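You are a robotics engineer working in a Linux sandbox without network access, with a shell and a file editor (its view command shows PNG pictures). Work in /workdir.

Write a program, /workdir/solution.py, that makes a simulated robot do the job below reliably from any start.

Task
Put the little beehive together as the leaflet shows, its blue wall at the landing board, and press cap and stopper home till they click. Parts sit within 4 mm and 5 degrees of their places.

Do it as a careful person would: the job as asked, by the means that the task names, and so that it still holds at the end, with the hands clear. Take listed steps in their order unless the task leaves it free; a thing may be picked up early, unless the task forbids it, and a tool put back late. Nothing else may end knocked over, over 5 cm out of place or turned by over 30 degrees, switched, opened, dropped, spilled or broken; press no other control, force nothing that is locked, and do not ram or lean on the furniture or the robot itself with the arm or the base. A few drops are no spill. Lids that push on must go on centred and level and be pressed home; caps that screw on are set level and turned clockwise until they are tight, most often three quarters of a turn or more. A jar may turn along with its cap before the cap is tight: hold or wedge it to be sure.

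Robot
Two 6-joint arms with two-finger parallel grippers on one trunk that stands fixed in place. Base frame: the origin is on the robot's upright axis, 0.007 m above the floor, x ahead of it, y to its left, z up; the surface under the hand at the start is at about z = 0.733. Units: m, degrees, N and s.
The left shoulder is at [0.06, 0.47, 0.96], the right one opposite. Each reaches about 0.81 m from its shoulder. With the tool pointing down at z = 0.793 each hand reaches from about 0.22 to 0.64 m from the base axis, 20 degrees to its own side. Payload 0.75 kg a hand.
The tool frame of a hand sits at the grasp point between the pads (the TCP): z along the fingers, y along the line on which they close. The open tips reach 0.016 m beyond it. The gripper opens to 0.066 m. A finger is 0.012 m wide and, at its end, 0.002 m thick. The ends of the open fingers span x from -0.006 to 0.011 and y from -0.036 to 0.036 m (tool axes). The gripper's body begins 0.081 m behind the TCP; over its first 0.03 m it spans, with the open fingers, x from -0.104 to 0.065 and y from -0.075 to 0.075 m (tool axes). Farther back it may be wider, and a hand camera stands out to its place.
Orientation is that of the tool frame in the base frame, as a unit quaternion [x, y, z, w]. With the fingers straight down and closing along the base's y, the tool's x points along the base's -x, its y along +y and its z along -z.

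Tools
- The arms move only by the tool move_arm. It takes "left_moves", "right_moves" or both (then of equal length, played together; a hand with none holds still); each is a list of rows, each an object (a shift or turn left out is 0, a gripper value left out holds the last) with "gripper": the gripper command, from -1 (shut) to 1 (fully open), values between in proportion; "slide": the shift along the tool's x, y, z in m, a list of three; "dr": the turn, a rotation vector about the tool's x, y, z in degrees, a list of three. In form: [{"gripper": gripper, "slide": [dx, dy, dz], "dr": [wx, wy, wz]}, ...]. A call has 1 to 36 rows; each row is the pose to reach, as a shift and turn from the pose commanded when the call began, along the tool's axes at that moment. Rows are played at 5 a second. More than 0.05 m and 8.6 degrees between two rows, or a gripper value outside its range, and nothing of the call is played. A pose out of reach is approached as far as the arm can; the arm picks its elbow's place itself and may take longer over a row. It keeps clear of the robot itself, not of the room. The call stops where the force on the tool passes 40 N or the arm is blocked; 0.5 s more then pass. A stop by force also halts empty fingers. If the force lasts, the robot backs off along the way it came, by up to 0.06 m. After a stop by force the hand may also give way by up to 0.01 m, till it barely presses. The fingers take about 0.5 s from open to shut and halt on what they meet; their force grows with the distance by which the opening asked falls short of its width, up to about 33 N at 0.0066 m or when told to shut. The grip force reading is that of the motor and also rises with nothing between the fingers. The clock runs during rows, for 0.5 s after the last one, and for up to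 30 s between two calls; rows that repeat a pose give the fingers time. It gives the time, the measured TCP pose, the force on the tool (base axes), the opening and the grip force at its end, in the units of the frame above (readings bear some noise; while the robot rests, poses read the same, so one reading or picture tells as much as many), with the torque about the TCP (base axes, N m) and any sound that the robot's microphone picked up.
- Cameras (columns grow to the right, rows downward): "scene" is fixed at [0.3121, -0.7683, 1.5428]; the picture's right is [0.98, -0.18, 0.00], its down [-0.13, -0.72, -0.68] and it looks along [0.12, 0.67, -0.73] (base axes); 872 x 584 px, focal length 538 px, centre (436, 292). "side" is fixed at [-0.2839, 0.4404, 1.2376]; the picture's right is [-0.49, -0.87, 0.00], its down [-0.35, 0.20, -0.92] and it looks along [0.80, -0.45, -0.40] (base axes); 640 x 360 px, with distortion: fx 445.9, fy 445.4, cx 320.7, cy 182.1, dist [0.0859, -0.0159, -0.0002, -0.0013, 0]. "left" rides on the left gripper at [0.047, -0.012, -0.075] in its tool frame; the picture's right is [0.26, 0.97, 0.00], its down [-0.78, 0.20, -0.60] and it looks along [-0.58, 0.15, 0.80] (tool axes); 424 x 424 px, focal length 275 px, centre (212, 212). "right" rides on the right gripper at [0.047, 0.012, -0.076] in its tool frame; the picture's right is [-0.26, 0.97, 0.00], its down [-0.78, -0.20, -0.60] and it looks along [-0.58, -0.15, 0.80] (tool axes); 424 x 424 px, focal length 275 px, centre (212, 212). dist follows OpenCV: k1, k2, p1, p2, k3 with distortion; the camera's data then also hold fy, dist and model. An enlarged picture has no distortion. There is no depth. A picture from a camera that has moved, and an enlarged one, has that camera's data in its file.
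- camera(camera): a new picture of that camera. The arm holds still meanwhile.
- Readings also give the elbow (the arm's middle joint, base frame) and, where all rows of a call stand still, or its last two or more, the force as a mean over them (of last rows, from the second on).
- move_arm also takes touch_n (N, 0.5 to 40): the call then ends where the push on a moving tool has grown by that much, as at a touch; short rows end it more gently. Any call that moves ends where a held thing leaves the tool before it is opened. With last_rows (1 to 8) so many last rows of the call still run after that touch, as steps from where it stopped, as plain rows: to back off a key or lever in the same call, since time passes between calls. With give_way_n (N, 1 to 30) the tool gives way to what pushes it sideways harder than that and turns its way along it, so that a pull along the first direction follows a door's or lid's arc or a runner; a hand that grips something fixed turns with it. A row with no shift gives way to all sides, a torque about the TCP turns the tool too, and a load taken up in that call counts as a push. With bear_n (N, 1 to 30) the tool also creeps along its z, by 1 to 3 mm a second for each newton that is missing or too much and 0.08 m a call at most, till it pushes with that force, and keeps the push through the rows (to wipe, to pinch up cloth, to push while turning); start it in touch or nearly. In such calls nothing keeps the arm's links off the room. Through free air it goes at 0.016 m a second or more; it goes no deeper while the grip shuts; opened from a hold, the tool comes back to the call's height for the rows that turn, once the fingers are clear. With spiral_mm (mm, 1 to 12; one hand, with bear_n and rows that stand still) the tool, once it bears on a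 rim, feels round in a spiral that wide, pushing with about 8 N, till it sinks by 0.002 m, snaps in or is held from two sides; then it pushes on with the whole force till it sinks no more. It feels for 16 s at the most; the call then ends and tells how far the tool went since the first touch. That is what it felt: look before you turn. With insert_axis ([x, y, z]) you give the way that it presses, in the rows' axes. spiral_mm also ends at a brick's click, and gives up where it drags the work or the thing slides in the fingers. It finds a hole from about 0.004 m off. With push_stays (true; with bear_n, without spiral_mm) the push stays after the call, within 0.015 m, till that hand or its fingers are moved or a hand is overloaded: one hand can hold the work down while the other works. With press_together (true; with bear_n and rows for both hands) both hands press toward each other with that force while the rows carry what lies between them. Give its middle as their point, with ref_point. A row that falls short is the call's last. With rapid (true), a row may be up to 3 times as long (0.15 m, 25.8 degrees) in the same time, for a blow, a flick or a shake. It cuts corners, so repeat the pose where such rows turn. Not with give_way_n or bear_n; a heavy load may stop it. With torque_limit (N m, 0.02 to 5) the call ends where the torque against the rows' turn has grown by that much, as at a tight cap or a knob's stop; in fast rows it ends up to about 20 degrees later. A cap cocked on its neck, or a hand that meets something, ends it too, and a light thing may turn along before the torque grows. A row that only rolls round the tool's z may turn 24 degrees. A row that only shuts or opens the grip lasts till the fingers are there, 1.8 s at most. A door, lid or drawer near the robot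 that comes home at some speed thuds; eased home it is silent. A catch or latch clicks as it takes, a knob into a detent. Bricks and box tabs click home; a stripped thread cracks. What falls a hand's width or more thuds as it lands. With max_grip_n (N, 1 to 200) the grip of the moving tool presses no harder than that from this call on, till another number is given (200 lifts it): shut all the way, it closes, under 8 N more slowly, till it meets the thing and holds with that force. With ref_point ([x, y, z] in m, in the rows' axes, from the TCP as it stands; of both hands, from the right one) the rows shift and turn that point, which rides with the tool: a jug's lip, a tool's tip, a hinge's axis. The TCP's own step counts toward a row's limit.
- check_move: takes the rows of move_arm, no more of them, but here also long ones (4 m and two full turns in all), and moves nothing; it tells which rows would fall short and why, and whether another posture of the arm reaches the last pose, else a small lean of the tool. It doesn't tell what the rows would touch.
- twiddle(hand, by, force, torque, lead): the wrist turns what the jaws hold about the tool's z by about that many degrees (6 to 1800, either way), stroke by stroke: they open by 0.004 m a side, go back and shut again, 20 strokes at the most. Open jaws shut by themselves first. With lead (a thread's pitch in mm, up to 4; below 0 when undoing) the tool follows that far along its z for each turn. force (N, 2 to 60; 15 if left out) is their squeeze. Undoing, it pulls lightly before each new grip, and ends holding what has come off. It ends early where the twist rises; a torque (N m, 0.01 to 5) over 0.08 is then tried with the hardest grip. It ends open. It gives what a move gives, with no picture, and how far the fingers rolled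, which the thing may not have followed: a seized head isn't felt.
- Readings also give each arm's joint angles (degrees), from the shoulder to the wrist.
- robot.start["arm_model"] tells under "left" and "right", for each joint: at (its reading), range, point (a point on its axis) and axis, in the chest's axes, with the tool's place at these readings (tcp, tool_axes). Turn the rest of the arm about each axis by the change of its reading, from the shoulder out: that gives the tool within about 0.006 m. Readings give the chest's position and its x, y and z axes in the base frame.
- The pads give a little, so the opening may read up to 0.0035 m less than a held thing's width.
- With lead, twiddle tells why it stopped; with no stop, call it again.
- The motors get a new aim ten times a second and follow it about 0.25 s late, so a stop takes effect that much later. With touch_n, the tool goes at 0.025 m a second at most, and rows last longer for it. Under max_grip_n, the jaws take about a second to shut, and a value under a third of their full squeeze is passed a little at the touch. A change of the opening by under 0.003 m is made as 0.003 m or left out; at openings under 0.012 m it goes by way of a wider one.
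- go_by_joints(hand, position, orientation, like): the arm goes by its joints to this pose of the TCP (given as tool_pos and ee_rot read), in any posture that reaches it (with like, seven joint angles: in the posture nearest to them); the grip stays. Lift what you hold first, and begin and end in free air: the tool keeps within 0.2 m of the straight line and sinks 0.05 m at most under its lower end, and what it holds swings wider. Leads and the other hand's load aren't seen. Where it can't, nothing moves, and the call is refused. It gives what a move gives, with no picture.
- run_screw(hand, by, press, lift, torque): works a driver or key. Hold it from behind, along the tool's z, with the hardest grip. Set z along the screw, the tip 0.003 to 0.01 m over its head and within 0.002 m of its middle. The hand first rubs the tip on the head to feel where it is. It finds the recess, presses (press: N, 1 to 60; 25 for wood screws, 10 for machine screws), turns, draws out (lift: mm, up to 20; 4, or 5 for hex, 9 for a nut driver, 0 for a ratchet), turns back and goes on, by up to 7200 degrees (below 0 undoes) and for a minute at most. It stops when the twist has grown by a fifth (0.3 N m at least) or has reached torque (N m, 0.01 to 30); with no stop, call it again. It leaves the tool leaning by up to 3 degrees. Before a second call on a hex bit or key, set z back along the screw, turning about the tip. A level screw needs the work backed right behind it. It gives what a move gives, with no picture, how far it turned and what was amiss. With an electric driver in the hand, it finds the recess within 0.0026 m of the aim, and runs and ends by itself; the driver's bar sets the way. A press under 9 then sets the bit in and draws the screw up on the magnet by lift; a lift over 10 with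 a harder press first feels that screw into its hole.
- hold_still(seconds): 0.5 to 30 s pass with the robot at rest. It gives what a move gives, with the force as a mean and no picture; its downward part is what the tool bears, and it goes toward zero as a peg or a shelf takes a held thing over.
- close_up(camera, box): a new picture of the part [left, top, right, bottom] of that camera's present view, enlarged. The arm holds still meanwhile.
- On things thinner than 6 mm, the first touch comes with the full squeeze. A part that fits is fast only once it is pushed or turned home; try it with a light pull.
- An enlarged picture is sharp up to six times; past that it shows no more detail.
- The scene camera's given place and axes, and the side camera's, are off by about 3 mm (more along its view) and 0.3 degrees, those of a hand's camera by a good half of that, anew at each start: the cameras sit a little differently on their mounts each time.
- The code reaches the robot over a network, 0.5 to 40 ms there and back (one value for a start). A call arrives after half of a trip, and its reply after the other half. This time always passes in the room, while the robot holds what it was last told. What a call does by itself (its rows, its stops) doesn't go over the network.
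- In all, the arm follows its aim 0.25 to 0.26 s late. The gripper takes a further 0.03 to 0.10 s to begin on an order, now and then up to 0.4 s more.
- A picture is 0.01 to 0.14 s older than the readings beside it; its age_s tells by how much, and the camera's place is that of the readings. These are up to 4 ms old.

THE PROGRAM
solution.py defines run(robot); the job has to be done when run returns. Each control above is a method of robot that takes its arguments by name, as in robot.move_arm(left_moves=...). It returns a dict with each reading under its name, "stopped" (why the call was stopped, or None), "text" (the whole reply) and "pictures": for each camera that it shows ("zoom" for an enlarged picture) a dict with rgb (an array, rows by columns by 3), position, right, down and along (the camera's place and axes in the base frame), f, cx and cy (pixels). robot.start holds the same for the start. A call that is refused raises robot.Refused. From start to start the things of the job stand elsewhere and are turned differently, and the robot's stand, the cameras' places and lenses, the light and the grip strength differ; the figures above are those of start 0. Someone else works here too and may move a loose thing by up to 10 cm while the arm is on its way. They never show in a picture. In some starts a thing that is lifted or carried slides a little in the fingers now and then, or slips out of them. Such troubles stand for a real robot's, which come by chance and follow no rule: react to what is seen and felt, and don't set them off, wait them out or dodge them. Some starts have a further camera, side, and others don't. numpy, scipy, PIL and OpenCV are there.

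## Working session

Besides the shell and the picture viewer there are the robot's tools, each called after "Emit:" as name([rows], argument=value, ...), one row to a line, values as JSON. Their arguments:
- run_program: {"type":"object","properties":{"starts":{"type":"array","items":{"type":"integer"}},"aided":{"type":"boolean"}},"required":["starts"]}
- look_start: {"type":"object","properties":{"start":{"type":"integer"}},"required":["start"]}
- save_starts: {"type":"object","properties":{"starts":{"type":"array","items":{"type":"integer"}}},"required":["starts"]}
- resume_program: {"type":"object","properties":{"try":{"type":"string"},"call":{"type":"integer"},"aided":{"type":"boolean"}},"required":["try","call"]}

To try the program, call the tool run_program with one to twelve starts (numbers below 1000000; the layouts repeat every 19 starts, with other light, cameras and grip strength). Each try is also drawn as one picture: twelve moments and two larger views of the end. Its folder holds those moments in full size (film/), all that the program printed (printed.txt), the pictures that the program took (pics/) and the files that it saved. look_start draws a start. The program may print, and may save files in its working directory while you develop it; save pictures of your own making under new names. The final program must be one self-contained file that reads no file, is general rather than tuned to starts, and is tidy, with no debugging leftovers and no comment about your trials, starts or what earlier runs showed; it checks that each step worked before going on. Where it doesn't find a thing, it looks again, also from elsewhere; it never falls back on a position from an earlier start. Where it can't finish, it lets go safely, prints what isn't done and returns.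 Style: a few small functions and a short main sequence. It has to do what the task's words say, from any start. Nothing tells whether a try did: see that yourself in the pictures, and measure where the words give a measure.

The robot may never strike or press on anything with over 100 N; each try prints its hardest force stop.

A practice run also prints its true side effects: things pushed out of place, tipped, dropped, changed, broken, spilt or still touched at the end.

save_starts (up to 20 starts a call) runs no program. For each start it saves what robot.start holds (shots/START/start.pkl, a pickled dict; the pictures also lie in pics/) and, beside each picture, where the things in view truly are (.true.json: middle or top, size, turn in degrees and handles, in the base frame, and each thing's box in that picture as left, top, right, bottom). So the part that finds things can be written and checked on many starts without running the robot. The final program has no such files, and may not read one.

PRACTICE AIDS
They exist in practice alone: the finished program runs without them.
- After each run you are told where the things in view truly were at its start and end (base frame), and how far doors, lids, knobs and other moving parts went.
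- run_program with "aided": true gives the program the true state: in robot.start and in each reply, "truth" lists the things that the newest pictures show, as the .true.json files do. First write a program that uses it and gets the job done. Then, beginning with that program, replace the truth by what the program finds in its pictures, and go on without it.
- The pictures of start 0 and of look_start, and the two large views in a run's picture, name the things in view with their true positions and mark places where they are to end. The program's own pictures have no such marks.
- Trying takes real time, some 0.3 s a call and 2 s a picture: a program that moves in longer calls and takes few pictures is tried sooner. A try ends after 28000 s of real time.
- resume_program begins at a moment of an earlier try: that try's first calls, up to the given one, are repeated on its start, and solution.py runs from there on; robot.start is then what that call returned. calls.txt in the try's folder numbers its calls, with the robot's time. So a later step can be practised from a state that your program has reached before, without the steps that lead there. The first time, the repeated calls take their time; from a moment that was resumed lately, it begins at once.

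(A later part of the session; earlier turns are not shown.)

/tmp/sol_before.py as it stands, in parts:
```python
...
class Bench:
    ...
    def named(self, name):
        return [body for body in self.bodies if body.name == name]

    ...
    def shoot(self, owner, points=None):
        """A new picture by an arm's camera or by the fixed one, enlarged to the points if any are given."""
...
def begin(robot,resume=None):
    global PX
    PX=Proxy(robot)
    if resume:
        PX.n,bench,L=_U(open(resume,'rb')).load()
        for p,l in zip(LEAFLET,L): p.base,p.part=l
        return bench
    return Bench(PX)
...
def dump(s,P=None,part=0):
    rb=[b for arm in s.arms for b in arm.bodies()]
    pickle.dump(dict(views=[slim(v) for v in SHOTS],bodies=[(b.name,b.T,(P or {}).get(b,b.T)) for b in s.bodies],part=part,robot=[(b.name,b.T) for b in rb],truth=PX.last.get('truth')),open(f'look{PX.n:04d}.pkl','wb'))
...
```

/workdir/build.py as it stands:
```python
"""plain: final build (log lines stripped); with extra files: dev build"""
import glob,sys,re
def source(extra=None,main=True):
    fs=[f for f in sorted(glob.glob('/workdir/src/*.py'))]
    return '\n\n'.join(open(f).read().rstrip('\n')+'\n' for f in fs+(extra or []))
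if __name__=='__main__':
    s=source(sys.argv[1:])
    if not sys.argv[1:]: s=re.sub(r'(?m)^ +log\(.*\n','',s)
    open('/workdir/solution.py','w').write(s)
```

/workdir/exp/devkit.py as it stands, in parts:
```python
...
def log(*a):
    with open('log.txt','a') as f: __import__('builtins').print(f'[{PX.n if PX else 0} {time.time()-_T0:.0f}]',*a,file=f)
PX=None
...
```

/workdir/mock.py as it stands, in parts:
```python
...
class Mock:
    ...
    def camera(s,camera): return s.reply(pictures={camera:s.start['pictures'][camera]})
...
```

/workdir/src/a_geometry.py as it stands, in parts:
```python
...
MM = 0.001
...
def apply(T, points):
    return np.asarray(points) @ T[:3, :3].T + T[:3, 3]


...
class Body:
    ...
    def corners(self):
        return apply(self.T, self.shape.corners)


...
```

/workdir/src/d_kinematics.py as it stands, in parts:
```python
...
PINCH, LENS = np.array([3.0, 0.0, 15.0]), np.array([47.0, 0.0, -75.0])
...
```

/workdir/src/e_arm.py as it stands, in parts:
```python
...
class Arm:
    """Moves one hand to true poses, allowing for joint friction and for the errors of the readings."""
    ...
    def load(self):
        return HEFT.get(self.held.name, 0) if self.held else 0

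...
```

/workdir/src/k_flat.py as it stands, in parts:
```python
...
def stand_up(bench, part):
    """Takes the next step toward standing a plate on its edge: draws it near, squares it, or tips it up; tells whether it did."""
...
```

```bash
cd /workdir; for s in 2 4 6; do echo == $s; grep -E "PRINT|TIPPED|TOUCH_TOP|hauled" runs/058_start$s/log.txt | sed -E 's/ read .* short/ short/; s/ lean .*//' | cut -c1-110; done
```

```text
== 2
[109 110]    hauled [-4.7  1.6 -0.4] short [ 6.3 -4.4 -0.5 -0.1 -0.8 -0.3]
[118 134]    hauled [-5.3  1.2 -0.1] short [-4.1  5.6 -0.5  0.2  0.1  0.1]
[159 180] PRINT HELD 0 end wall
[183 232] TOUCH_TOP end wall [ 0.  0. -1.]
[193 245]    hauled [-2.7 -0.9 -9.4] short [12.4 -0.6 13.9 -1.3 -1.6  0.7]
[208 261] TOUCH_TOP end wall [ 0.1  0.2 -1. ]
[218 271] PRINT the end wall is another way round
[227 284] TOUCH_TOP end wall [ 0.  0. -1.]
[237 294]    hauled [-2.7 -0.9 -9.4] short [10.1 -0.4 10.7 -0.8 -1.3  0.4]
[250 303] PRINT the end wall is another way round
[265 323]    hauled [-0.1 -0.3 -3.5] short [ 1.6  3.4  0.4  0.1 -0.   0.2]
[276 333]    TIPPED 23 roof [ -9.4 -41.6 -49.8  87.2 -21.8  -0.7]
[284 348]    hauled [-0.1 -0.3 -3.5] short [ 2.4  3.2  2.   0.1 -0.3 -0. ]
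[295 359]    TIPPED 23 roof [ -8.4 -39.2 -49.4  87.  -22.9   0.1]
[303 370]    hauled [-0.1 -0.3 -3.5] short [3.1 3.1 2.6 0.2 0.  0.4]
[315 384]    TIPPED 23 roof [ -9.  -36.  -49.6  87.  -22.9   0.2]
[323 395]    hauled [-0.1 -0.3 -3.5] short [ 2.6  3.   2.4 -0.1 -0.2  0.1]
[334 404]    TIPPED 23 roof [ -9.5 -34.1 -49.5  86.9 -23.1  -0. ]
[334 406] TOUCH_TOP end wall [ 0.   0.2 -1. ]
[345 415]    hauled [-0.6 -2.8 -9.4] short [-7.4 -4.2  0.2  0.6  0.5 -0.7]
[358 426] PRINT no grasp
[370 439]    hauled [-0.1 -0.3 -3.5] short [ 1.   5.  -1.6  0.4  0.2 -0.3]
[382 449]    TIPPED 23 roof [ -9.4 -36.8 -49.3  86.9 -23.2   0.5]
[390 460]    hauled [-0.1 -0.3 -3.5] short [ 4.1  0.3  6.  -0.2 -0.4  0.2]
[402 472]    TIPPED 23 roof [ -7.7 -33.9 -49.3  86.8 -23.4   0.2]
[402 473] TOUCH_TOP end wall [ 0.  0. -1.]
[412 484]    hauled [-1.4 -2.4 -9.4] short [-10.2 -11.1   0.5   0.2   0.1  -1.5]
[433 511]    hauled [-0.1 -0.3 -3.5] short [ 3.1  0.8  5.6 -0.1 -0.3  0.4]
[444 521]    TIPPED 23 roof [ -7.8 -32.8 -49.2  86.8 -23.3   0.3]
[444 522] TOUCH_TOP end wall [ 0.  0. -1.]
[456 533]    hauled [-1.4 -2.4 -9.4] short [ -9.5 -12.2   0.2  -0.1  -0.1  -1.9]
[470 547] PRINT no grasp
== 4
[112 106] PRINT HELD 0 end wall
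[127 129] TOUCH_TOP end wall [ 0.  0. -1.]
[138 140]    hauled [-0.1 -2.8 -9.4] short [-2.7 -5.5  0.1  0.1 -0.2 -0.8]
[158 161]    hauled [-0.1  0.3 -3.5] short [ 0.4 -4.7  4.5 -0.8 -0.6  0.1]
[169 170]    TIPPED 23 wall rack [-5.  -8.9  0.   4.7  1.  -0.2]
[189 184] PRINT HELD 1 end wall
[290 284] PRINT the yellow slide has shifted in the fingers
[363 351]    hauled [-1.6 -2.  -0. ] short [ 1.8  4.4  0.4  0.3 -0.4  0.9]
[372 360]    hauled [-0.9 -2.8 -0. ] short [-1.5  1.8 -0.2  0.2  0.3  0.1]
[381 369]    hauled [-0.  -3.5 -0. ] short [ 1.  -0.2  0.1 -0.4  0.3  0.1]
[390 378]    hauled [-0.3 -3.5 -0. ] short [ 0.1 -1.5 -0.  -0.2 -0.1 -0.3]
[399 386]    hauled [-0.4 -3.5 -0. ] short [ 0.4  1.  -0.1 -0.3  0.2  0.5]
[407 394]    hauled [-0.4 -3.6 -0. ] short [ 1.2 -5.2  0.4  0.1 -0.2 -1.2]
[415 401]    hauled [-0.4 -3.6 -0. ] short [ 0.3  1.1  0.6 -0.1  0.1  0.2]
[432 417] TOUCH_TOP end wall [ 0.1 -0.1 -1. ]
[443 427]    hauled [-1.  -2.7 -9.4] short [ 1.9 -0.7  0.1 -0.2 -0.3  0.3]
[461 446]    hauled [-0.1  0.3 -3.5] short [ 1.3 -4.9  4.1 -0.7 -0.6 -0.1]
[472 454]    TIPPED 23 wall rack [ -3.2  51.7 -48.8 -87.5 -19.3   0.1]
[480 464]    hauled [-0.1  0.3 -3.5] short [ 1.4 -4.4  4.2 -0.7 -0.6 -0.2]
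[491 474]    TIPPED 23 wall rack [-10.8  49.3 -48.6 -87.7 -19.4  -0.3]
[498 484]    hauled [-0.1  0.3 -3.5] short [ 0.5 -3.7  4.5 -0.1 -0.9 -0.8]
[509 492]    TIPPED 23 wall rack [-11.4  49.9 -48.8 -87.7 -19.3  -0.2]
[517 502]    hauled [-0.1  0.3 -3.5] short [ 1.  -4.6  5.3 -0.6 -0.8 -0.1]
[529 513]    TIPPED 23 wall rack [-11.8  50.1 -48.7 -87.7 -19.4  -0.2]
[531 515] PRINT the end wall is out of reach
[542 532]    hauled [-0.1  0.3 -3.5] short [ 2.2 -3.8  5.5 -0.5 -0.6 -0. ]
[553 542]    TIPPED 23 wall rack [-11.8  49.5 -48.7 -87.7 -19.4  -0. ]
[560 551]    hauled [-0.1  0.3 -3.5] short [ 1.4 -3.9  5.3 -0.5 -0.6 -0.1]
[572 564]    TIPPED 23 wall rack [-11.7  49.8 -48.8 -87.8 -19.6  -0.2]
[580 574]    hauled [-0.1  0.3 -3.5] short [ 1.8 -5.   5.3 -0.8 -0.8  0.4]
[591 583]    TIPPED 23 wall rack [-11.1  50.  -48.8 -87.7 -19.5  -0.2]
[598 593]    hauled [-0.1  0.3 -3.5] short [ 1.2 -4.1  5.3 -0.6 -0.4  0. ]
[609 602]    TIPPED 23 wall rack [-11.2  49.2 -48.9 -87.7 -19.6  -0.1]
[617 613]    hauled [-0.1  0.3 -3.5] short [ 1.5 -2.7  5.4 -0.6 -0.6 -0.1]
[628 621]    TIPPED 23 wall rack [-11.7  48.5 -48.9 -87.4 -19.8  -0.1]
[630 622] PRINT the end wall is out of reach
[642 639]    hauled [-0.1  0.3 -3.5] short [ 0.5 -3.3  4.8 -0.8 -0.4  0.3]
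[653 648]    TIPPED 23 wall rack [-10.1  49.5 -49.  -87.7 -19.7  -0.4]
[660 657]    hauled [-0.1  0.3 -3.5] short [ 0.7 -3.7  5.9 -0.5 -0.9 -0.1]
[672 669]    TIPPED 23 wall rack [-11.7  49.3 -49.  -87.7 -19.5  -0.1]
[680 679]    hauled [-0.1  0.3 -3.5] short [ 0.3 -4.7  4.4 -0.4 -0.2  0.4]
[691 689]    TIPPED 23 wall rack [-11.1  48.4 -48.8 -87.8 -19.5  -0.3]
[699 699]    hauled [-0.1  0.3 -3.5] short [ 2.2 -4.5  5.5 -0.1 -0.9 -0.1]
[711 711]    TIPPED 23 wall rack [-12.1  49.4 -48.6 -87.7 -19.8  -0.1]
[718 721]    hauled [-0.1  0.3 -3.5] short [ 0.6 -3.9  5.1 -0.4 -0.9 -0.4]
[729 731]    TIPPED 23 wall rack [-11.2  49.3 -48.9 -87.7 -19.9  -0.3]
[731 733] PRINT the end wall is out of reach
[731 733] PRINT FILLED None
== 6
[110 102] PRINT HELD 0 slab
[127 127] TOUCH_TOP slab [-0.1 -0.2 -1. ]
[135 135]    hauled [ -3.    1.1 -10.5] short [ 2.8  1.   0.5 -0.1 -0.3  0.4]
[151 155]    hauled [ 0.1  0.3 -3.5] short [ 0.9 -3.2  4.2 -0.5 -0.2 -0.4]
[161 163]    TIPPED 23 frame rack [-1.1 -0.4  0.3  0.   0.  -0.2]
[181 178] PRINT HELD 1 slab
[197 206] TOUCH_TOP slab [ 0.2  0.1 -1. ]
[207 220]    hauled [ -3.    1.  -10.5] short [ 4.2 -1.   0.6 -0.3 -0.9  0.4]
[225 240]    hauled [-0.9 -3.4  0. ] short [-2.6 -3.8 -1.8  0.   0.1 -0.8]
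[237 252]    TIPPED 3 frame rack [  4.   46.9  -0.4  -1.9   0.5 -27.8]
[245 261]    hauled [-0.9 -3.4  0. ] short [-0.5 -2.2 -1.6  0.5  0.2 -0.1]
[255 272]    TIPPED 3 frame rack [-10.    9.2   1.9  -0.1  -0.2 -12. ]
[255 274] TOUCH_TOP slab [-0.2 -0.1 -1. ]
[264 281]    hauled [  3.    1.1 -10.5] short [-2.   2.9  0.4  0.   0.7  0.3]
[283 302]    hauled [ 0.1  0.3 -3.5] short [ -5.8 -15.2   3.1  -1.1   0.1  -0.8]
[292 310]    TIPPED 23 frame rack [  3.6  28.6 -29.4 -85.9  23.3   0.9]
[294 311] PRINT no grasp
[304 324]    hauled [ 0.1  0.3 -3.5] short [ -6.8 -14.3   3.   -0.7   0.2  -1.3]
[315 336]    TIPPED 23 frame rack [  4.8  24.4 -31.  -87.   22.4   0.1]
[321 346]    hauled [ 0.1  0.3 -3.5] short [ -4.5 -15.8   3.6  -1.    0.1  -1.1]
[332 355]    TIPPED 23 frame rack [  4.7  20.4 -30.6 -87.2  21.8  -0.4]
[338 365]    hauled [ 0.1  0.3 -3.5] short [ -6.6 -13.4   3.9  -0.7   0.2  -1. ]
[349 374]    TIPPED 23 frame rack [  5.5  20.2 -30.4 -87.3  21.9  -0.4]
[355 383]    hauled [ 0.1  0.3 -3.5] short [ -4.3 -14.9   3.5  -0.7   0.   -0.5]
[366 394]    TIPPED 23 frame rack [  5.8  20.2 -30.5 -87.3  21.9  -0.4]
[372 404]    hauled [ 0.1  0.3 -3.5] short [ -3.4 -15.4   5.3  -0.9  -0.2  -0.3]
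[383 412]    TIPPED 23 frame rack [  4.9  20.4 -30.6 -87.3  21.8  -0.3]
[385 413] PRINT no grasp
[404 431]    hauled [ 0.1  0.3 -3.5] short [ -3.1 -15.2   4.1  -0.6  -0.3  -0.7]
[415 440]    TIPPED 23 frame rack [  3.6  22.  -29.2 -87.1  22.   -0.1]
[421 449]    hauled [ 0.1  0.3 -3.5] short [ -4.6 -15.5   4.1  -1.1   0.4  -0.5]
[432 460]    TIPPED 23 frame rack [  5.4  20.4 -30.4 -87.2  22.   -0.2]
[438 470]    hauled [ 0.1  0.3 -3.5] short [ -6.1 -14.6   3.8  -0.5   0.2  -0.6]
[447 479]    TIPPED 23 frame rack [  6.1  21.8 -28.2 -84.4  22.3   1.1]
[454 489]    hauled [ 0.1  0.3 -3.5] short [-0.8 -1.6  2.6 -0.3 -0.2  0.2]
[465 499]    TIPPED 23 frame rack [  3.6  20.5 -30.7 -87.4  21.6   0.2]
[471 509]    hauled [ 0.1  0.3 -3.5] short [ -4.3 -14.    3.6  -0.7   0.   -1. ]
[482 521]    TIPPED 23 frame rack [  5.6  20.3 -30.5 -87.3  21.5   0. ]
[484 522] PRINT no grasp
[494 534]    hauled [ 0.1  0.3 -3.5] short [ -5.  -16.4   5.   -0.8  -0.   -0.7]
[505 547]    TIPPED 23 frame rack [  5.3  21.5 -26.6 -86.3  22.5   1.1]
[511 556]    hauled [ 0.1  0.3 -3.5] short [ -4.  -14.6   3.3  -0.6   0.1  -0.9]
[522 568]    TIPPED 23 frame rack [  5.3  19.8 -30.  -87.5  21.5   0.1]
[528 577]    hauled [ 0.1  0.3 -3.5] short [ -6.4 -14.6   4.2  -0.9   0.1  -1.3]
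[539 586]    TIPPED 23 frame rack [  5.7  20.5 -30.9 -87.4  21.4  -0.2]
[547 596]    hauled [ 0.1  0.3 -3.5] short [ -6.4 -14.5   3.5  -0.9   0.4  -1. ]
[558 605]    TIPPED 23 frame rack [  5.3  20.4 -26.1 -86.7  22.    0.6]
[567 616]    hauled [ 0.1  0.3 -3.5] short [-0.8 -2.2  3.7 -0.4  0.2 -0.1]
[578 625]    TIPPED 23 frame rack [  4.5  20.  -28.9 -87.3  21.6   0.1]
[580 627] PRINT no grasp
```

```bash
cd /workdir && grep -h SNAP runs/058_start2/log.txt runs/058_start6/log.txt; cat > exp/tip.py <<'E'
import glob
def run(robot):
    bench=begin(robot,SNAPF)
    part=[b for b in bench.named('end wall')+bench.named('slab') if not b.base][0]
    _send=Arm.send; _haul=Arm.haul; ims=[]; C=[0,0]
    def see(arm,tag):
        t=[(x['tilt'],x['centre']) for x in PX.camera(camera='scene')['truth'] if x['name'] in('end wall','sugar slab') and np.linalg.norm(x['centre']-part.middle)<.1]
        log('VAR',tag,'tip',apply(arm.T,PINCH*MM)*1e3,'aim-read',(arm.aim-arm.read)[:3,3]*1e3,t)
        ims[-1].append(cv2.resize(bench.shoot(arm).rgb,(240,240),interpolation=cv2.INTER_AREA))
    def send(s,aims,gap=None):
        if not C[1] or len(aims)<20: return _send(s,aims,gap)
        for k in range(0,len(aims),C[0]): _send(s,aims[k:k+C[0]]); see(s,k+C[0])
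    def haul(*a,**k): C[1]=1; _haul(*a,**k); C[1]=0
    Arm.send=send; Arm.haul=haul
    for C[0] in (4,5):
        ims.append([]); stand_up(bench,part)
        if np.ptp(part.corners[:,2])>.05: break
    pickle.dump([np.hstack(i) for i in ims if i],open('ims.pkl','wb'))
E
cat > ims.py <<'E'
import pickle,numpy as np,cv2,sys
ims=sum((pickle.load(open(f'/workdir/runs/{r}/ims.pkl','rb')) for r in sys.argv[1:]),[])
W=max(i.shape[1] for i in ims)
cv2.imwrite('/workdir/v/a.jpg',np.vstack([np.pad(i,((0,0),(0,W-i.shape[1]),(0,0))) for i in ims])[...,::-1])
E
```

```text
[92 88] SNAP GRAB call 92 clock 57.5
[183 229] SNAP GRAB call 183 clock 175.1
[227 281] SNAP GRAB call 227 clock 242.7
[256 309] SNAP GRAB call 256 clock 279.9
[362 428] SNAP GRAB call 362 clock 460.6
[85 86] SNAP GRAB call 85 clock 57.5
[127 125] SNAP GRAB call 127 clock 87.9
[197 205] SNAP GRAB call 197 clock 184.7
[298 313] SNAP GRAB call 298 clock 327.8
[398 421] SNAP GRAB call 398 clock 459.7
[488 524] SNAP GRAB call 488 clock 600.3
```

```bash
cd /workdir && python3 build.py exp/devkit.py exp/tip.py && echo "SNAPF='/workdir/runs/058_start2/snap0256.pkl'" >> solution.py
```

```text
(no output)
```

Emit:
resume_program(try="058_start2", call=256, aided=true)

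```text
start 2: the program ran to its end; ended at 362 s after 75 calls; force stops 0; side effects: none; picture: runs/059_start2/film.png
truly, at the start (base frame, m): hive floor middle [0.547, -0.325, 0.807], turned 78.0 degrees; blue front wall middle [0.633, -0.023, 0.798], turned -88.0 degrees; white back wall middle [0.683, -0.022, 0.798], turned -88.0 degrees; end wall middle [0.587, -0.025, 0.798], turned -88.0 degrees; end wall middle [0.545, -0.026, 0.798], turned -88.0 degrees; yellow entrance slide middle [0.344, -0.403, 0.742], turned 160.0 degrees; green vent slide middle [0.415, -0.266, 0.742], turned -98.0 degrees; comb frame middle [0.407, 0.186, 0.788], turned -95.0 degrees; comb frame middle [0.403, 0.142, 0.788], turned -95.0 degrees; comb frame middle [0.4, 0.098, 0.788], turned -95.0 degrees; comb frame middle [0.396, 0.055, 0.788], turned -95.0 degrees; black feeder middle [0.392, 0.008, 0.788], turned -95.0 degrees; sugar slab middle [0.388, -0.038, 0.783], turned -95.0 degrees; crown board middle [0.336, -0.582, 0.751], turned -98.0 degrees; queen cage middle [0.472, -0.154, 0.774], turned 105.0 degrees; hive roof middle [0.527, -0.672, 0.773], turned -103.0 degrees
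truly, at the end (base frame, m): hive floor middle [0.547, -0.325, 0.807], turned 78.0 degrees; blue front wall middle [0.59, -0.021, 0.798], turned -106.0 degrees; white back wall middle [0.638, -0.035, 0.798], turned -106.0 degrees; end wall middle [0.539, -0.006, 0.798], turned -106.0 degrees; end wall middle [0.438, -0.819, 0.744], turned 75.0 degrees; yellow entrance slide middle [0.344, -0.403, 0.742], turned 160.0 degrees; green vent slide middle [0.415, -0.266, 0.742], turned -98.0 degrees; comb frame middle [0.407, 0.186, 0.788], turned -95.0 degrees; comb frame middle [0.403, 0.142, 0.788], turned -95.0 degrees; comb frame middle [0.4, 0.098, 0.788], turned -95.0 degrees; comb frame middle [0.396, 0.055, 0.788], turned -95.0 degrees; black feeder middle [0.392, 0.008, 0.788], turned -95.0 degrees; sugar slab middle [0.388, -0.038, 0.783], turned -95.0 degrees; crown board middle [0.336, -0.582, 0.751], turned -98.0 degrees; queen cage middle [0.472, -0.154, 0.774], turned 105.0 degrees; hive roof middle [0.532, -0.659, 0.773], turned -105.0 degrees
```

```bash
cd /workdir && grep -E "VAR|TIPPED" runs/059_start2/log.txt | cut -c1-200; python3 ims.py 059_start2
```

```text
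[268 177] VAR 4 tip [ 433.1 -865.5  749. ] aim-read [ 1.9  9.  -3.6] [(90, [0.436, -0.832, 0.744])]
[271 180] VAR 8 tip [ 434.4 -859.8  765.7] aim-read [ 2.7 -2.1 16.5] [(90, [0.436, -0.829, 0.744])]
[274 181] VAR 12 tip [ 435.9 -850.1  799.8] aim-read [ 1.  -2.4 15.9] [(90, [0.436, -0.829, 0.744])]
[277 183] VAR 16 tip [ 437.5 -831.7  828.2] aim-read [ 2.1 -2.4 14.5] [(90, [0.436, -0.829, 0.744])]
[280 185] VAR 20 tip [ 443.1 -804.6  846.6] aim-read [ 0.7 -2.1 13.4] [(90, [0.436, -0.829, 0.744])]
[283 186] VAR 24 tip [ 450.7 -772.7  854.8] aim-read [ 0.4 -1.5 11.2] [(90, [0.436, -0.829, 0.744])]
[286 188] VAR 28 tip [ 452.1 -763.6  854.4] aim-read [ 0.8 -2.4 11. ] [(90, [0.436, -0.829, 0.744])]
[298 198]    TIPPED 23 roof [ -8.7 -42.4 -49.8  87.3 -21.7  -0.5] lean [ 0.2 -0.3 -0.9] x [-0.3 -0.9  0.2]
[307 210] VAR 5 tip [ 434.4 -855.8  754.6] aim-read [ 6.8 -1.2 18. ] [(90, [0.44, -0.822, 0.745])]
[310 212] VAR 10 tip [ 439.7 -842.6  796.1] aim-read [-0.2 -2.2 16.5] [(90, [0.438, -0.819, 0.744])]
[313 213] VAR 15 tip [ 442.4 -818.4  829.6] aim-read [ 1.1 -2.3 15.1] [(90, [0.438, -0.819, 0.744])]
[316 215] VAR 20 tip [ 448.4 -782.6  847. ] aim-read [ 1.5 -1.7 13.8] [(90, [0.438, -0.819, 0.744])]
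[319 217] VAR 25 tip [ 454.2 -758.2  849.5] aim-read [ 0.9 -1.7 11.9] [(90, [0.438, -0.819, 0.744])]
[331 229]    TIPPED 23 roof [ -9.  -35.2 -49.5  86.9 -23.1  -0.4] lean [ 0.3 -0.1 -1. ] x [-0.2 -1.  -0. ]
```

View /workdir/v/a.jpg

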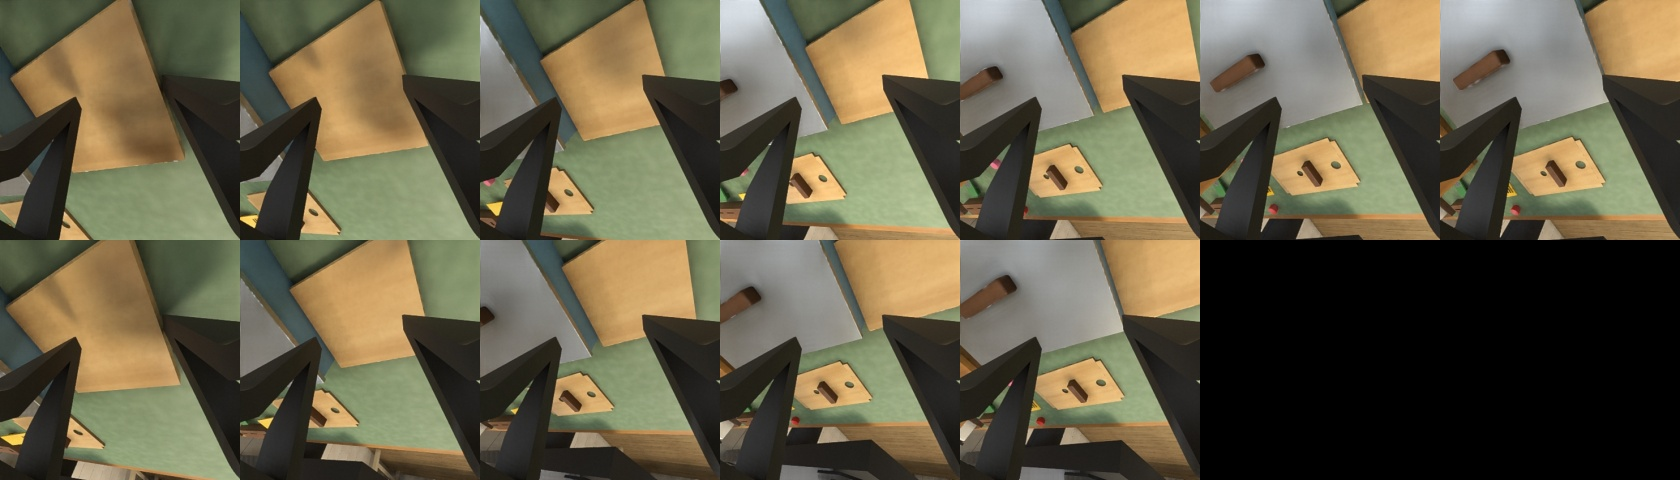

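```bash
cd /workdir && grep -n -A22 "^def locate" src/h_finding.py | cut -d- -f2- | cut -c1-200; grep -n -A26 "^def confirm" src/h_finding.py | cut -d- -f2- | cut -c1-200; grep -h -A26 "^def top_of" src/*.py | cut -c1-200; grep -n "urgency\|misses\|wary" src/*.py | cut -c1-190; grep -h -A22 "^LEAFLET" src/*.py | cut -c1-170
```

```text
def top_of(part, aside=0):
    """The point of a part's surface straight over its middle, or over a point beside that."""
    column = np.r_[part.middle + aside, 0] + np.outer(np.arange(60, -60, -0.25) * MM, (0, 0, 1, 0))
    return column[np.argmax(room(column[:, None], [part]) <= 0), :3]


def touch_top(bench, arm, part, attitude, aside=0):
    """Sets the tips of the shut fingers on top of a part."""
    above = lambda height: shift(z=height) @ pose(top_of(part, aside), attitude) @ shift(*-PINCH)
    travel(bench, arm, above(25))
    arm.grip(0)
    confirm(bench, part, scale=2)
    arm.settle(above(8), [PINCH * MM], 1.5, 4)
    arm.glide(above(0), 3, free=False)


class Insertion:
    """The way of a held part into the seat that suits the hand best."""

    def __init__(self, bench, arm, place):
        self.bench, self.arm, self.place, self.part = bench, arm, place, arm.held
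        self.choice = place_costs(bench, arm, arm.held, place, arm.hold[None], np.array([arm.gap]))[1][0]

    @property
    def seat(self):
        return self.place.poses()[self.choice]

src/a_geometry.py:170:        self.home, self.misses = None, []  # where it was before it was first handled, and the grasps that have failed on it
src/f_bench.py:74:        self.urgency = 1  # how much it is worth to draw things nearer
src/f_bench.py:75:        self.wary = True  # whether to stop for a thing that shows poorly
src/i_grasps.py:71:    return sum(5 * np.exp(-(((holds - miss) * [1.5, 1.5, 1.5, 40]) ** 2).sum((1, 2))) for miss in part.misses)
src/i_grasps.py:199:        part.misses.append(giver.hold)
src/j_handling.py:27:    if part.fallen and scale > 1 and support[part][0] < 0.3 and support[part][1] > 100 and bench.wary:
src/j_handling.py:40:        if astray(support[body]) and astray(bench.look(body, scale=4)[body]) and bench.wary:
src/j_handling.py:54:    part.misses.append(grasp)
src/j_handling.py:66:        if len(part.misses) > 2 and part in bench.loose():
src/j_handling.py:70:    part.misses.pop()
src/j_handling.py:113:        part.base, part.T, part.misses = base, rest, [*part.misses, arm.hold]
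src/j_handling.py:144:            bench.urgency *= 2
src/k_dragging.py:234:    if now * bench.urgency < goal.enough or not (handles := drag_handles(bench, ground)):
src/k_dragging.py:238:    cost, after = cost / bench.urgency, goal.estimate(poses)
src/k_dragging.py:335:    costs = HAND_OVER_COST * (1 + len(part.misses)) + grasps.beside(holder.hold, holder.gap)
src/k_flat.py:18:    worth = least_pick_cost(bench, part) - PULL_COST / bench.urgency
src/k_flat.py:122:        if part.base or least_pick_cost(bench, part) * bench.urgency < 8:
src/l_main.py:31:        bench.wary = attempt < 8
src/l_main.py:63:    place.part, part.base, bench.urgency = part, place.base, 1
LEAFLET = [
    Place("white wall", [BACK], 105, 105), Place("blue wall", [FRONT], 105, 105),
    *(Place("end wall", ways(2, shift(x, 0, 30) @ turn("z", 90)), 105, 105) for x in (-101, 101)),
    Place("yellow slide", [FRONT @ shift(y=-5.5)], 48, 48, drop=28),
    Place("green slide", [BACK @ shift(y=-5.5)], 48, 48, drop=28),
    Place("feeder", ways(2, shift(70, 0, 40.4)), 95, 18.6),
    Place("slab", ways(2, shift(70, 0, 43.4)), 82, 82, drop=18),
    *(Place("frame", ways(2, shift(x, 0, 40.4)), 95, 18.6) for x in (-70, 35, -35, 0)),
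    Place("crown board", [shift(0, 0, 125.4)], 10, 10),
    Place("cage", ways(12, shift(-17.5, 0, 78.6)), 52, 52),
    Place("stopper", ways(12, shift(70, 0, 125.4)), 4.7, 4.7, clicks=True),
    Place("cap", ways(12, shift(-17.5, 0, 141)), 8, 8, clicks=True),
    Place("roof", ways(2, shift(0, 0, 122.5)), 32.5, 12.5),
]
```

```bash
cd /workdir && sed -n 1,160p src/j_handling.py | cut -c1-200; sed -n 160,190p src/a_geometry.py; grep -h -A10 "^def plate" src/a_geometry.py
```

```text
# ---------------------------------------------------------------- taking and passing on

def opening(bench, part, tool, width):
    """The finger gap that leaves the most room both inside and outside the fingers."""
    gaps = np.minimum(width + np.arange(5, 28, 2), 66)
    balls = placed(tool, hand_balls(gaps))
    outside, own = room(balls, bench.obstacles(part)) / MM, room(balls, [part] if part else []) / MM
    inside = (gaps - width) / 2 - 2 * (np.maximum.accumulate(own) - own)
    return gaps[np.argmax(np.minimum(outside + 1, inside) + gaps / 50)]


def look_among(bench, part, guesses, seats=()):
    """Looks which of several guessed poses a part has; gives its support."""
    return bench.look(part, around(np.vstack([apply(T, part.shape.corners) for T in guesses]), 0), 3, guesses, seats)[part]


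def swings(arm, hold):
    """The poses that a part may have come to by sliding and swinging between the fingers."""
    return [arm.T @ shift(*PINCH) @ turn("y", swing) @ shift(z=min(abs(swing), 3)) @ shift(*-PINCH) @ inv(hold)
            for swing in (0, -15, 15, -32, 32, -50, 50, -70, 70)]


def confirm(bench, part, points=None, scale=1.0):
    """Looks at a part, and complains if it or a thing near it does not show where it should be."""
    before = part.base.hold if part.base in bench.arms else None
    support = bench.look(part, points, scale)
    if part.fallen and scale > 1 and support[part][0] < 0.3 and support[part][1] > 100 and bench.wary:
        look_among(bench, part, [was := part.T, *(was @ M for M in lookalikes(part.shape, False))])
        if apart(was, part.T)[1] > 45:
            raise Trouble(f"the {part.name} is another way round")
    if before is not None:
        slipped = lambda *most: np.greater(apart(before @ shift(*PINCH), part.base.hold @ shift(*PINCH)), most).any()
        if slipped(4, 6) or support[part][0] < 0.2 and support[part][1] > 30:
            support[part] = look_among(bench, part, [part.T, *swings(part.base, before)])
        if slipped(8, 8):
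            raise Trouble(f"the {part.name} has shifted in the fingers")
    near = [body for body in bench.resting(part)
            if not body.base and np.linalg.norm(body.middle - part.middle) < body.shape.radius + 0.15]
    for body in (part, *near):
        if astray(support[body]) and astray(bench.look(body, scale=4)[body]) and bench.wary:
            raise Trouble(f"the {body.name} is not where it was")


def locate(bench, part, guesses):
    look_among(bench, part, guesses)
    confirm(bench, part, scale=2)


def pinch(bench, arm, part, k, lean=0):
    """Brings the open fingers round a part by one of its grasps, looking on the way, and shuts them."""
    grasps = grasps_of(part.name)
    grasp, width = grasps.askew(lean)[k], grasps.spans(lean)[k]
    gap = opening(bench, part, part.T @ grasp, width)
    part.misses.append(grasp)
    travel(bench, arm, part.T @ grasp @ shift(z=-50), gap)
    confirm(bench, part, scale=3)
    arm.glide(part.T @ grasp @ shift(z=-22))
    confirm(bench, part, around(apply(part.T @ grasp, PINCH * MM), 30))
    arm.settle(part.T @ grasp @ shift(z=-20), [PINCH * MM], (gap - width) / 4 + 0.5, 3)
    arm.glide(part.T @ grasp, 8, free=False)
    if arm.settle(part.T @ grasp, [PINCH * MM], 1.5, 4, free=False) > 4:
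        raise Trouble(f"the fingers do not get round the {part.name}")
    arm.grip(0)
    if grasps.width[k] and not max(grasps.width[k] - 4, 0.8) < arm.gap < width + 3:
        arm.grip(gap)
        if len(part.misses) > 2 and part in bench.loose():
            let_go(bench, arm, part)
            bench.lose(part)
        raise Trouble(f"the fingers missed the {part.name}")
    part.misses.pop()
    if racked(part) and lean:
        slant = lean_of(part) + lean
        part.T = leaning(part, np.clip(slant, -8, 8))
        arm.glide(part.T @ grasps.askew(slant - lean_of(part))[k], 4, free=False)


def seize(arm, part, k):
    """Notes that the part is now in the hand, with the pinched place squarely between the fingers."""
    at = grasps_of(part.name).at[k]
    A = inv(arm.T) @ part.T @ at
    swing = Rotation.align_vectors([(0, np.sign(A[1, 1]), 0)], [A[:3, 1]])[0].as_rotvec()
    arm.held, arm.hold, part.base = part, at @ inv(nudged(A, np.r_[0, -A[1, 3], 0, swing])), arm


def let_go(bench, arm, part):
    """Opens the fingers as far as there is room, and draws them back."""
    arm.held = None
    arm.grip(opening(bench, part, arm.T, arm.gap + 1))
    arm.glide(arm.T @ shift(z=-32), 10)


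def lift_clear(bench, arm, least=LIFT):
    """Raises the hand by at least so much if it can, and on till its load is free of the things about it."""
    if arm.held and (under := TRUNK.shape.high - arm.held.corners.min(0))[::2].min() > 0:
        arm.glide(shift(under[0] / MM + 8, 0, 3) @ arm.T, 6, free=False)  # the trunk overhangs the table
    tools = np.array([shift(z=height) for height in range(0, 140, 12)]) @ arm.T
    postures = backward(arm.shoulder, tools)
    tools = tools[:max(np.isfinite(np.cumsum(strain(postures))).sum(), (postures[:3, 2] > 22 * DEG).sum(), 1)]
    tools = tools[min(least // 12, len(tools) - 1):]
    spare = room(placed(tools @ inv(arm.hold), arm.held.shape.balls), bench.obstacles(), 20 * MM) if arm.held else 0
    if least or np.argmax(spare):
        arm.glide(tools[np.argmax(spare)], 6, free=False)


def take(bench, arm, part, k, lean):
    """Picks a part up with one of its grasps; if what it stood in comes along, it is put back."""
    pinch(bench, arm, part, k, lean)
    base, rest, low = part.base, part.T, arm.T
    seize(arm, part, k)
    lift_clear(bench, arm)
    if base and astray(bench.look(base)[base]):
        arm.glide(low, 4, free=False)
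        part.base, part.T, part.misses = base, rest, [*part.misses, arm.hold]
        let_go(bench, arm, part)
        raise Trouble(f"the {part.name} sticks in the {base.name}")
    confirm(bench, part, scale=2)
    lift_clear(bench, arm, 0)


def hand_over(bench, giver, onward):
    """Passes a part to the other hand, which takes it by the grasp that is best for what follows."""
    part, taker = giver.held, bench.other(giver)
    k, meeting = plan_meeting(bench, giver, onward)
    park(bench, taker)
    travel(bench, giver, meeting)
    pinch(bench, taker, part, k)
    seize(taker, part, k)
    let_go(bench, giver, part)
    park(bench, giver)
    return taker


def fetch(bench, part, place):
    """Gets a part into a hand that can set it in its place."""
    grasps = grasps_of(part.name)
    if part.base not in bench.arms:
        confirm(bench, part, scale=3)
        face_arms(bench, part)
        onward = onward_costs(bench, part, place, 3)
        picks = {arm: pick_costs(bench, arm, part) for arm in bench.arms}
        arm = min(bench.arms, key=lambda arm: (picks[arm][0] + onward[arm]).min())
        costs = picks[arm][0] + onward[arm]
        if not np.isfinite(costs.min()):
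            bench.urgency *= 2
            raise Trouble(f"the {part.name} is out of reach")
        park(bench, bench.other(arm))
        take(bench, arm, part, costs.argmin(), picks[arm][1][costs.argmin()])
    for later in (2, 1, 0, 0):
        arm = part.base
        onward = onward_costs(bench, part, place, later)[bench.other(arm)]
        direct = place_costs(bench, arm, part, place, arm.hold[None], np.array([arm.gap]))[0][0]
        if direct + grasps.slippage_cost(arm.hold) <= HAND_OVER_COST + 1 + (grasps.beside(arm.hold, arm.gap) + onward).min():
            break
        hand_over(bench, arm, onward)
    return part.base


# ---------------------------------------------------------------- setting parts in

def put_down(bench, arm, place):
        points = points[np.argsort(-np.linalg.norm((points - self.middle) / (self.high - self.low), axis=1))]
        points = points[np.unique(np.floor((points - self.middle) / (14 * MM)), axis=0, return_index=True)[1]]
        self.balls = np.c_[points, np.zeros(len(points))]


class Body:
    """A shape at a pose in the base frame; its base is the body or the arm that bears it."""

    def __init__(self, name, shape, T, base=None):
        self.name, self.shape, self.T, self.base = name, shape, T, base
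        self.home, self.misses = None, []  # where it was before it was first handled, and the grasps that have failed on it
        self.fallen = False

    @property
    def middle(self):
        return apply(self.T, self.shape.middle)

    @property
    def corners(self):
        return apply(self.T, self.shape.corners)


def arrange(bodies, poses):
    for body, T in zip(bodies, poses):
        body.T = T


def move(group, T):
    """Gives the first body this pose, and takes the others along."""
    arrange(group, T @ inv(group[0].T) @ [body.T for body in group])
def plate(x, y, height, paint, bevel):
    """An upright plate with bevels round its top and its foot."""
    return Solid(grid((-x, x), (-y, y), (bevel, height - bevel)) + grid((bevel - x, x - bevel), (bevel - y, y - bevel), (0, height)), paint)


def disc(radius, z, paint, x=0.0, bevel=0.0, taper=0.0):
    """A cylinder; the bevel takes off its upper edge and the taper its lower one."""
    rings = [(radius - taper, z[0]), (radius, z[0] + taper), (radius, z[1] - bevel), (radius - bevel, z[1])]
    return Solid([(x + r * np.cos(a), r * np.sin(a), h) for r, h in rings
                  for a in np.arange(24) * 15 * DEG], paint)
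```

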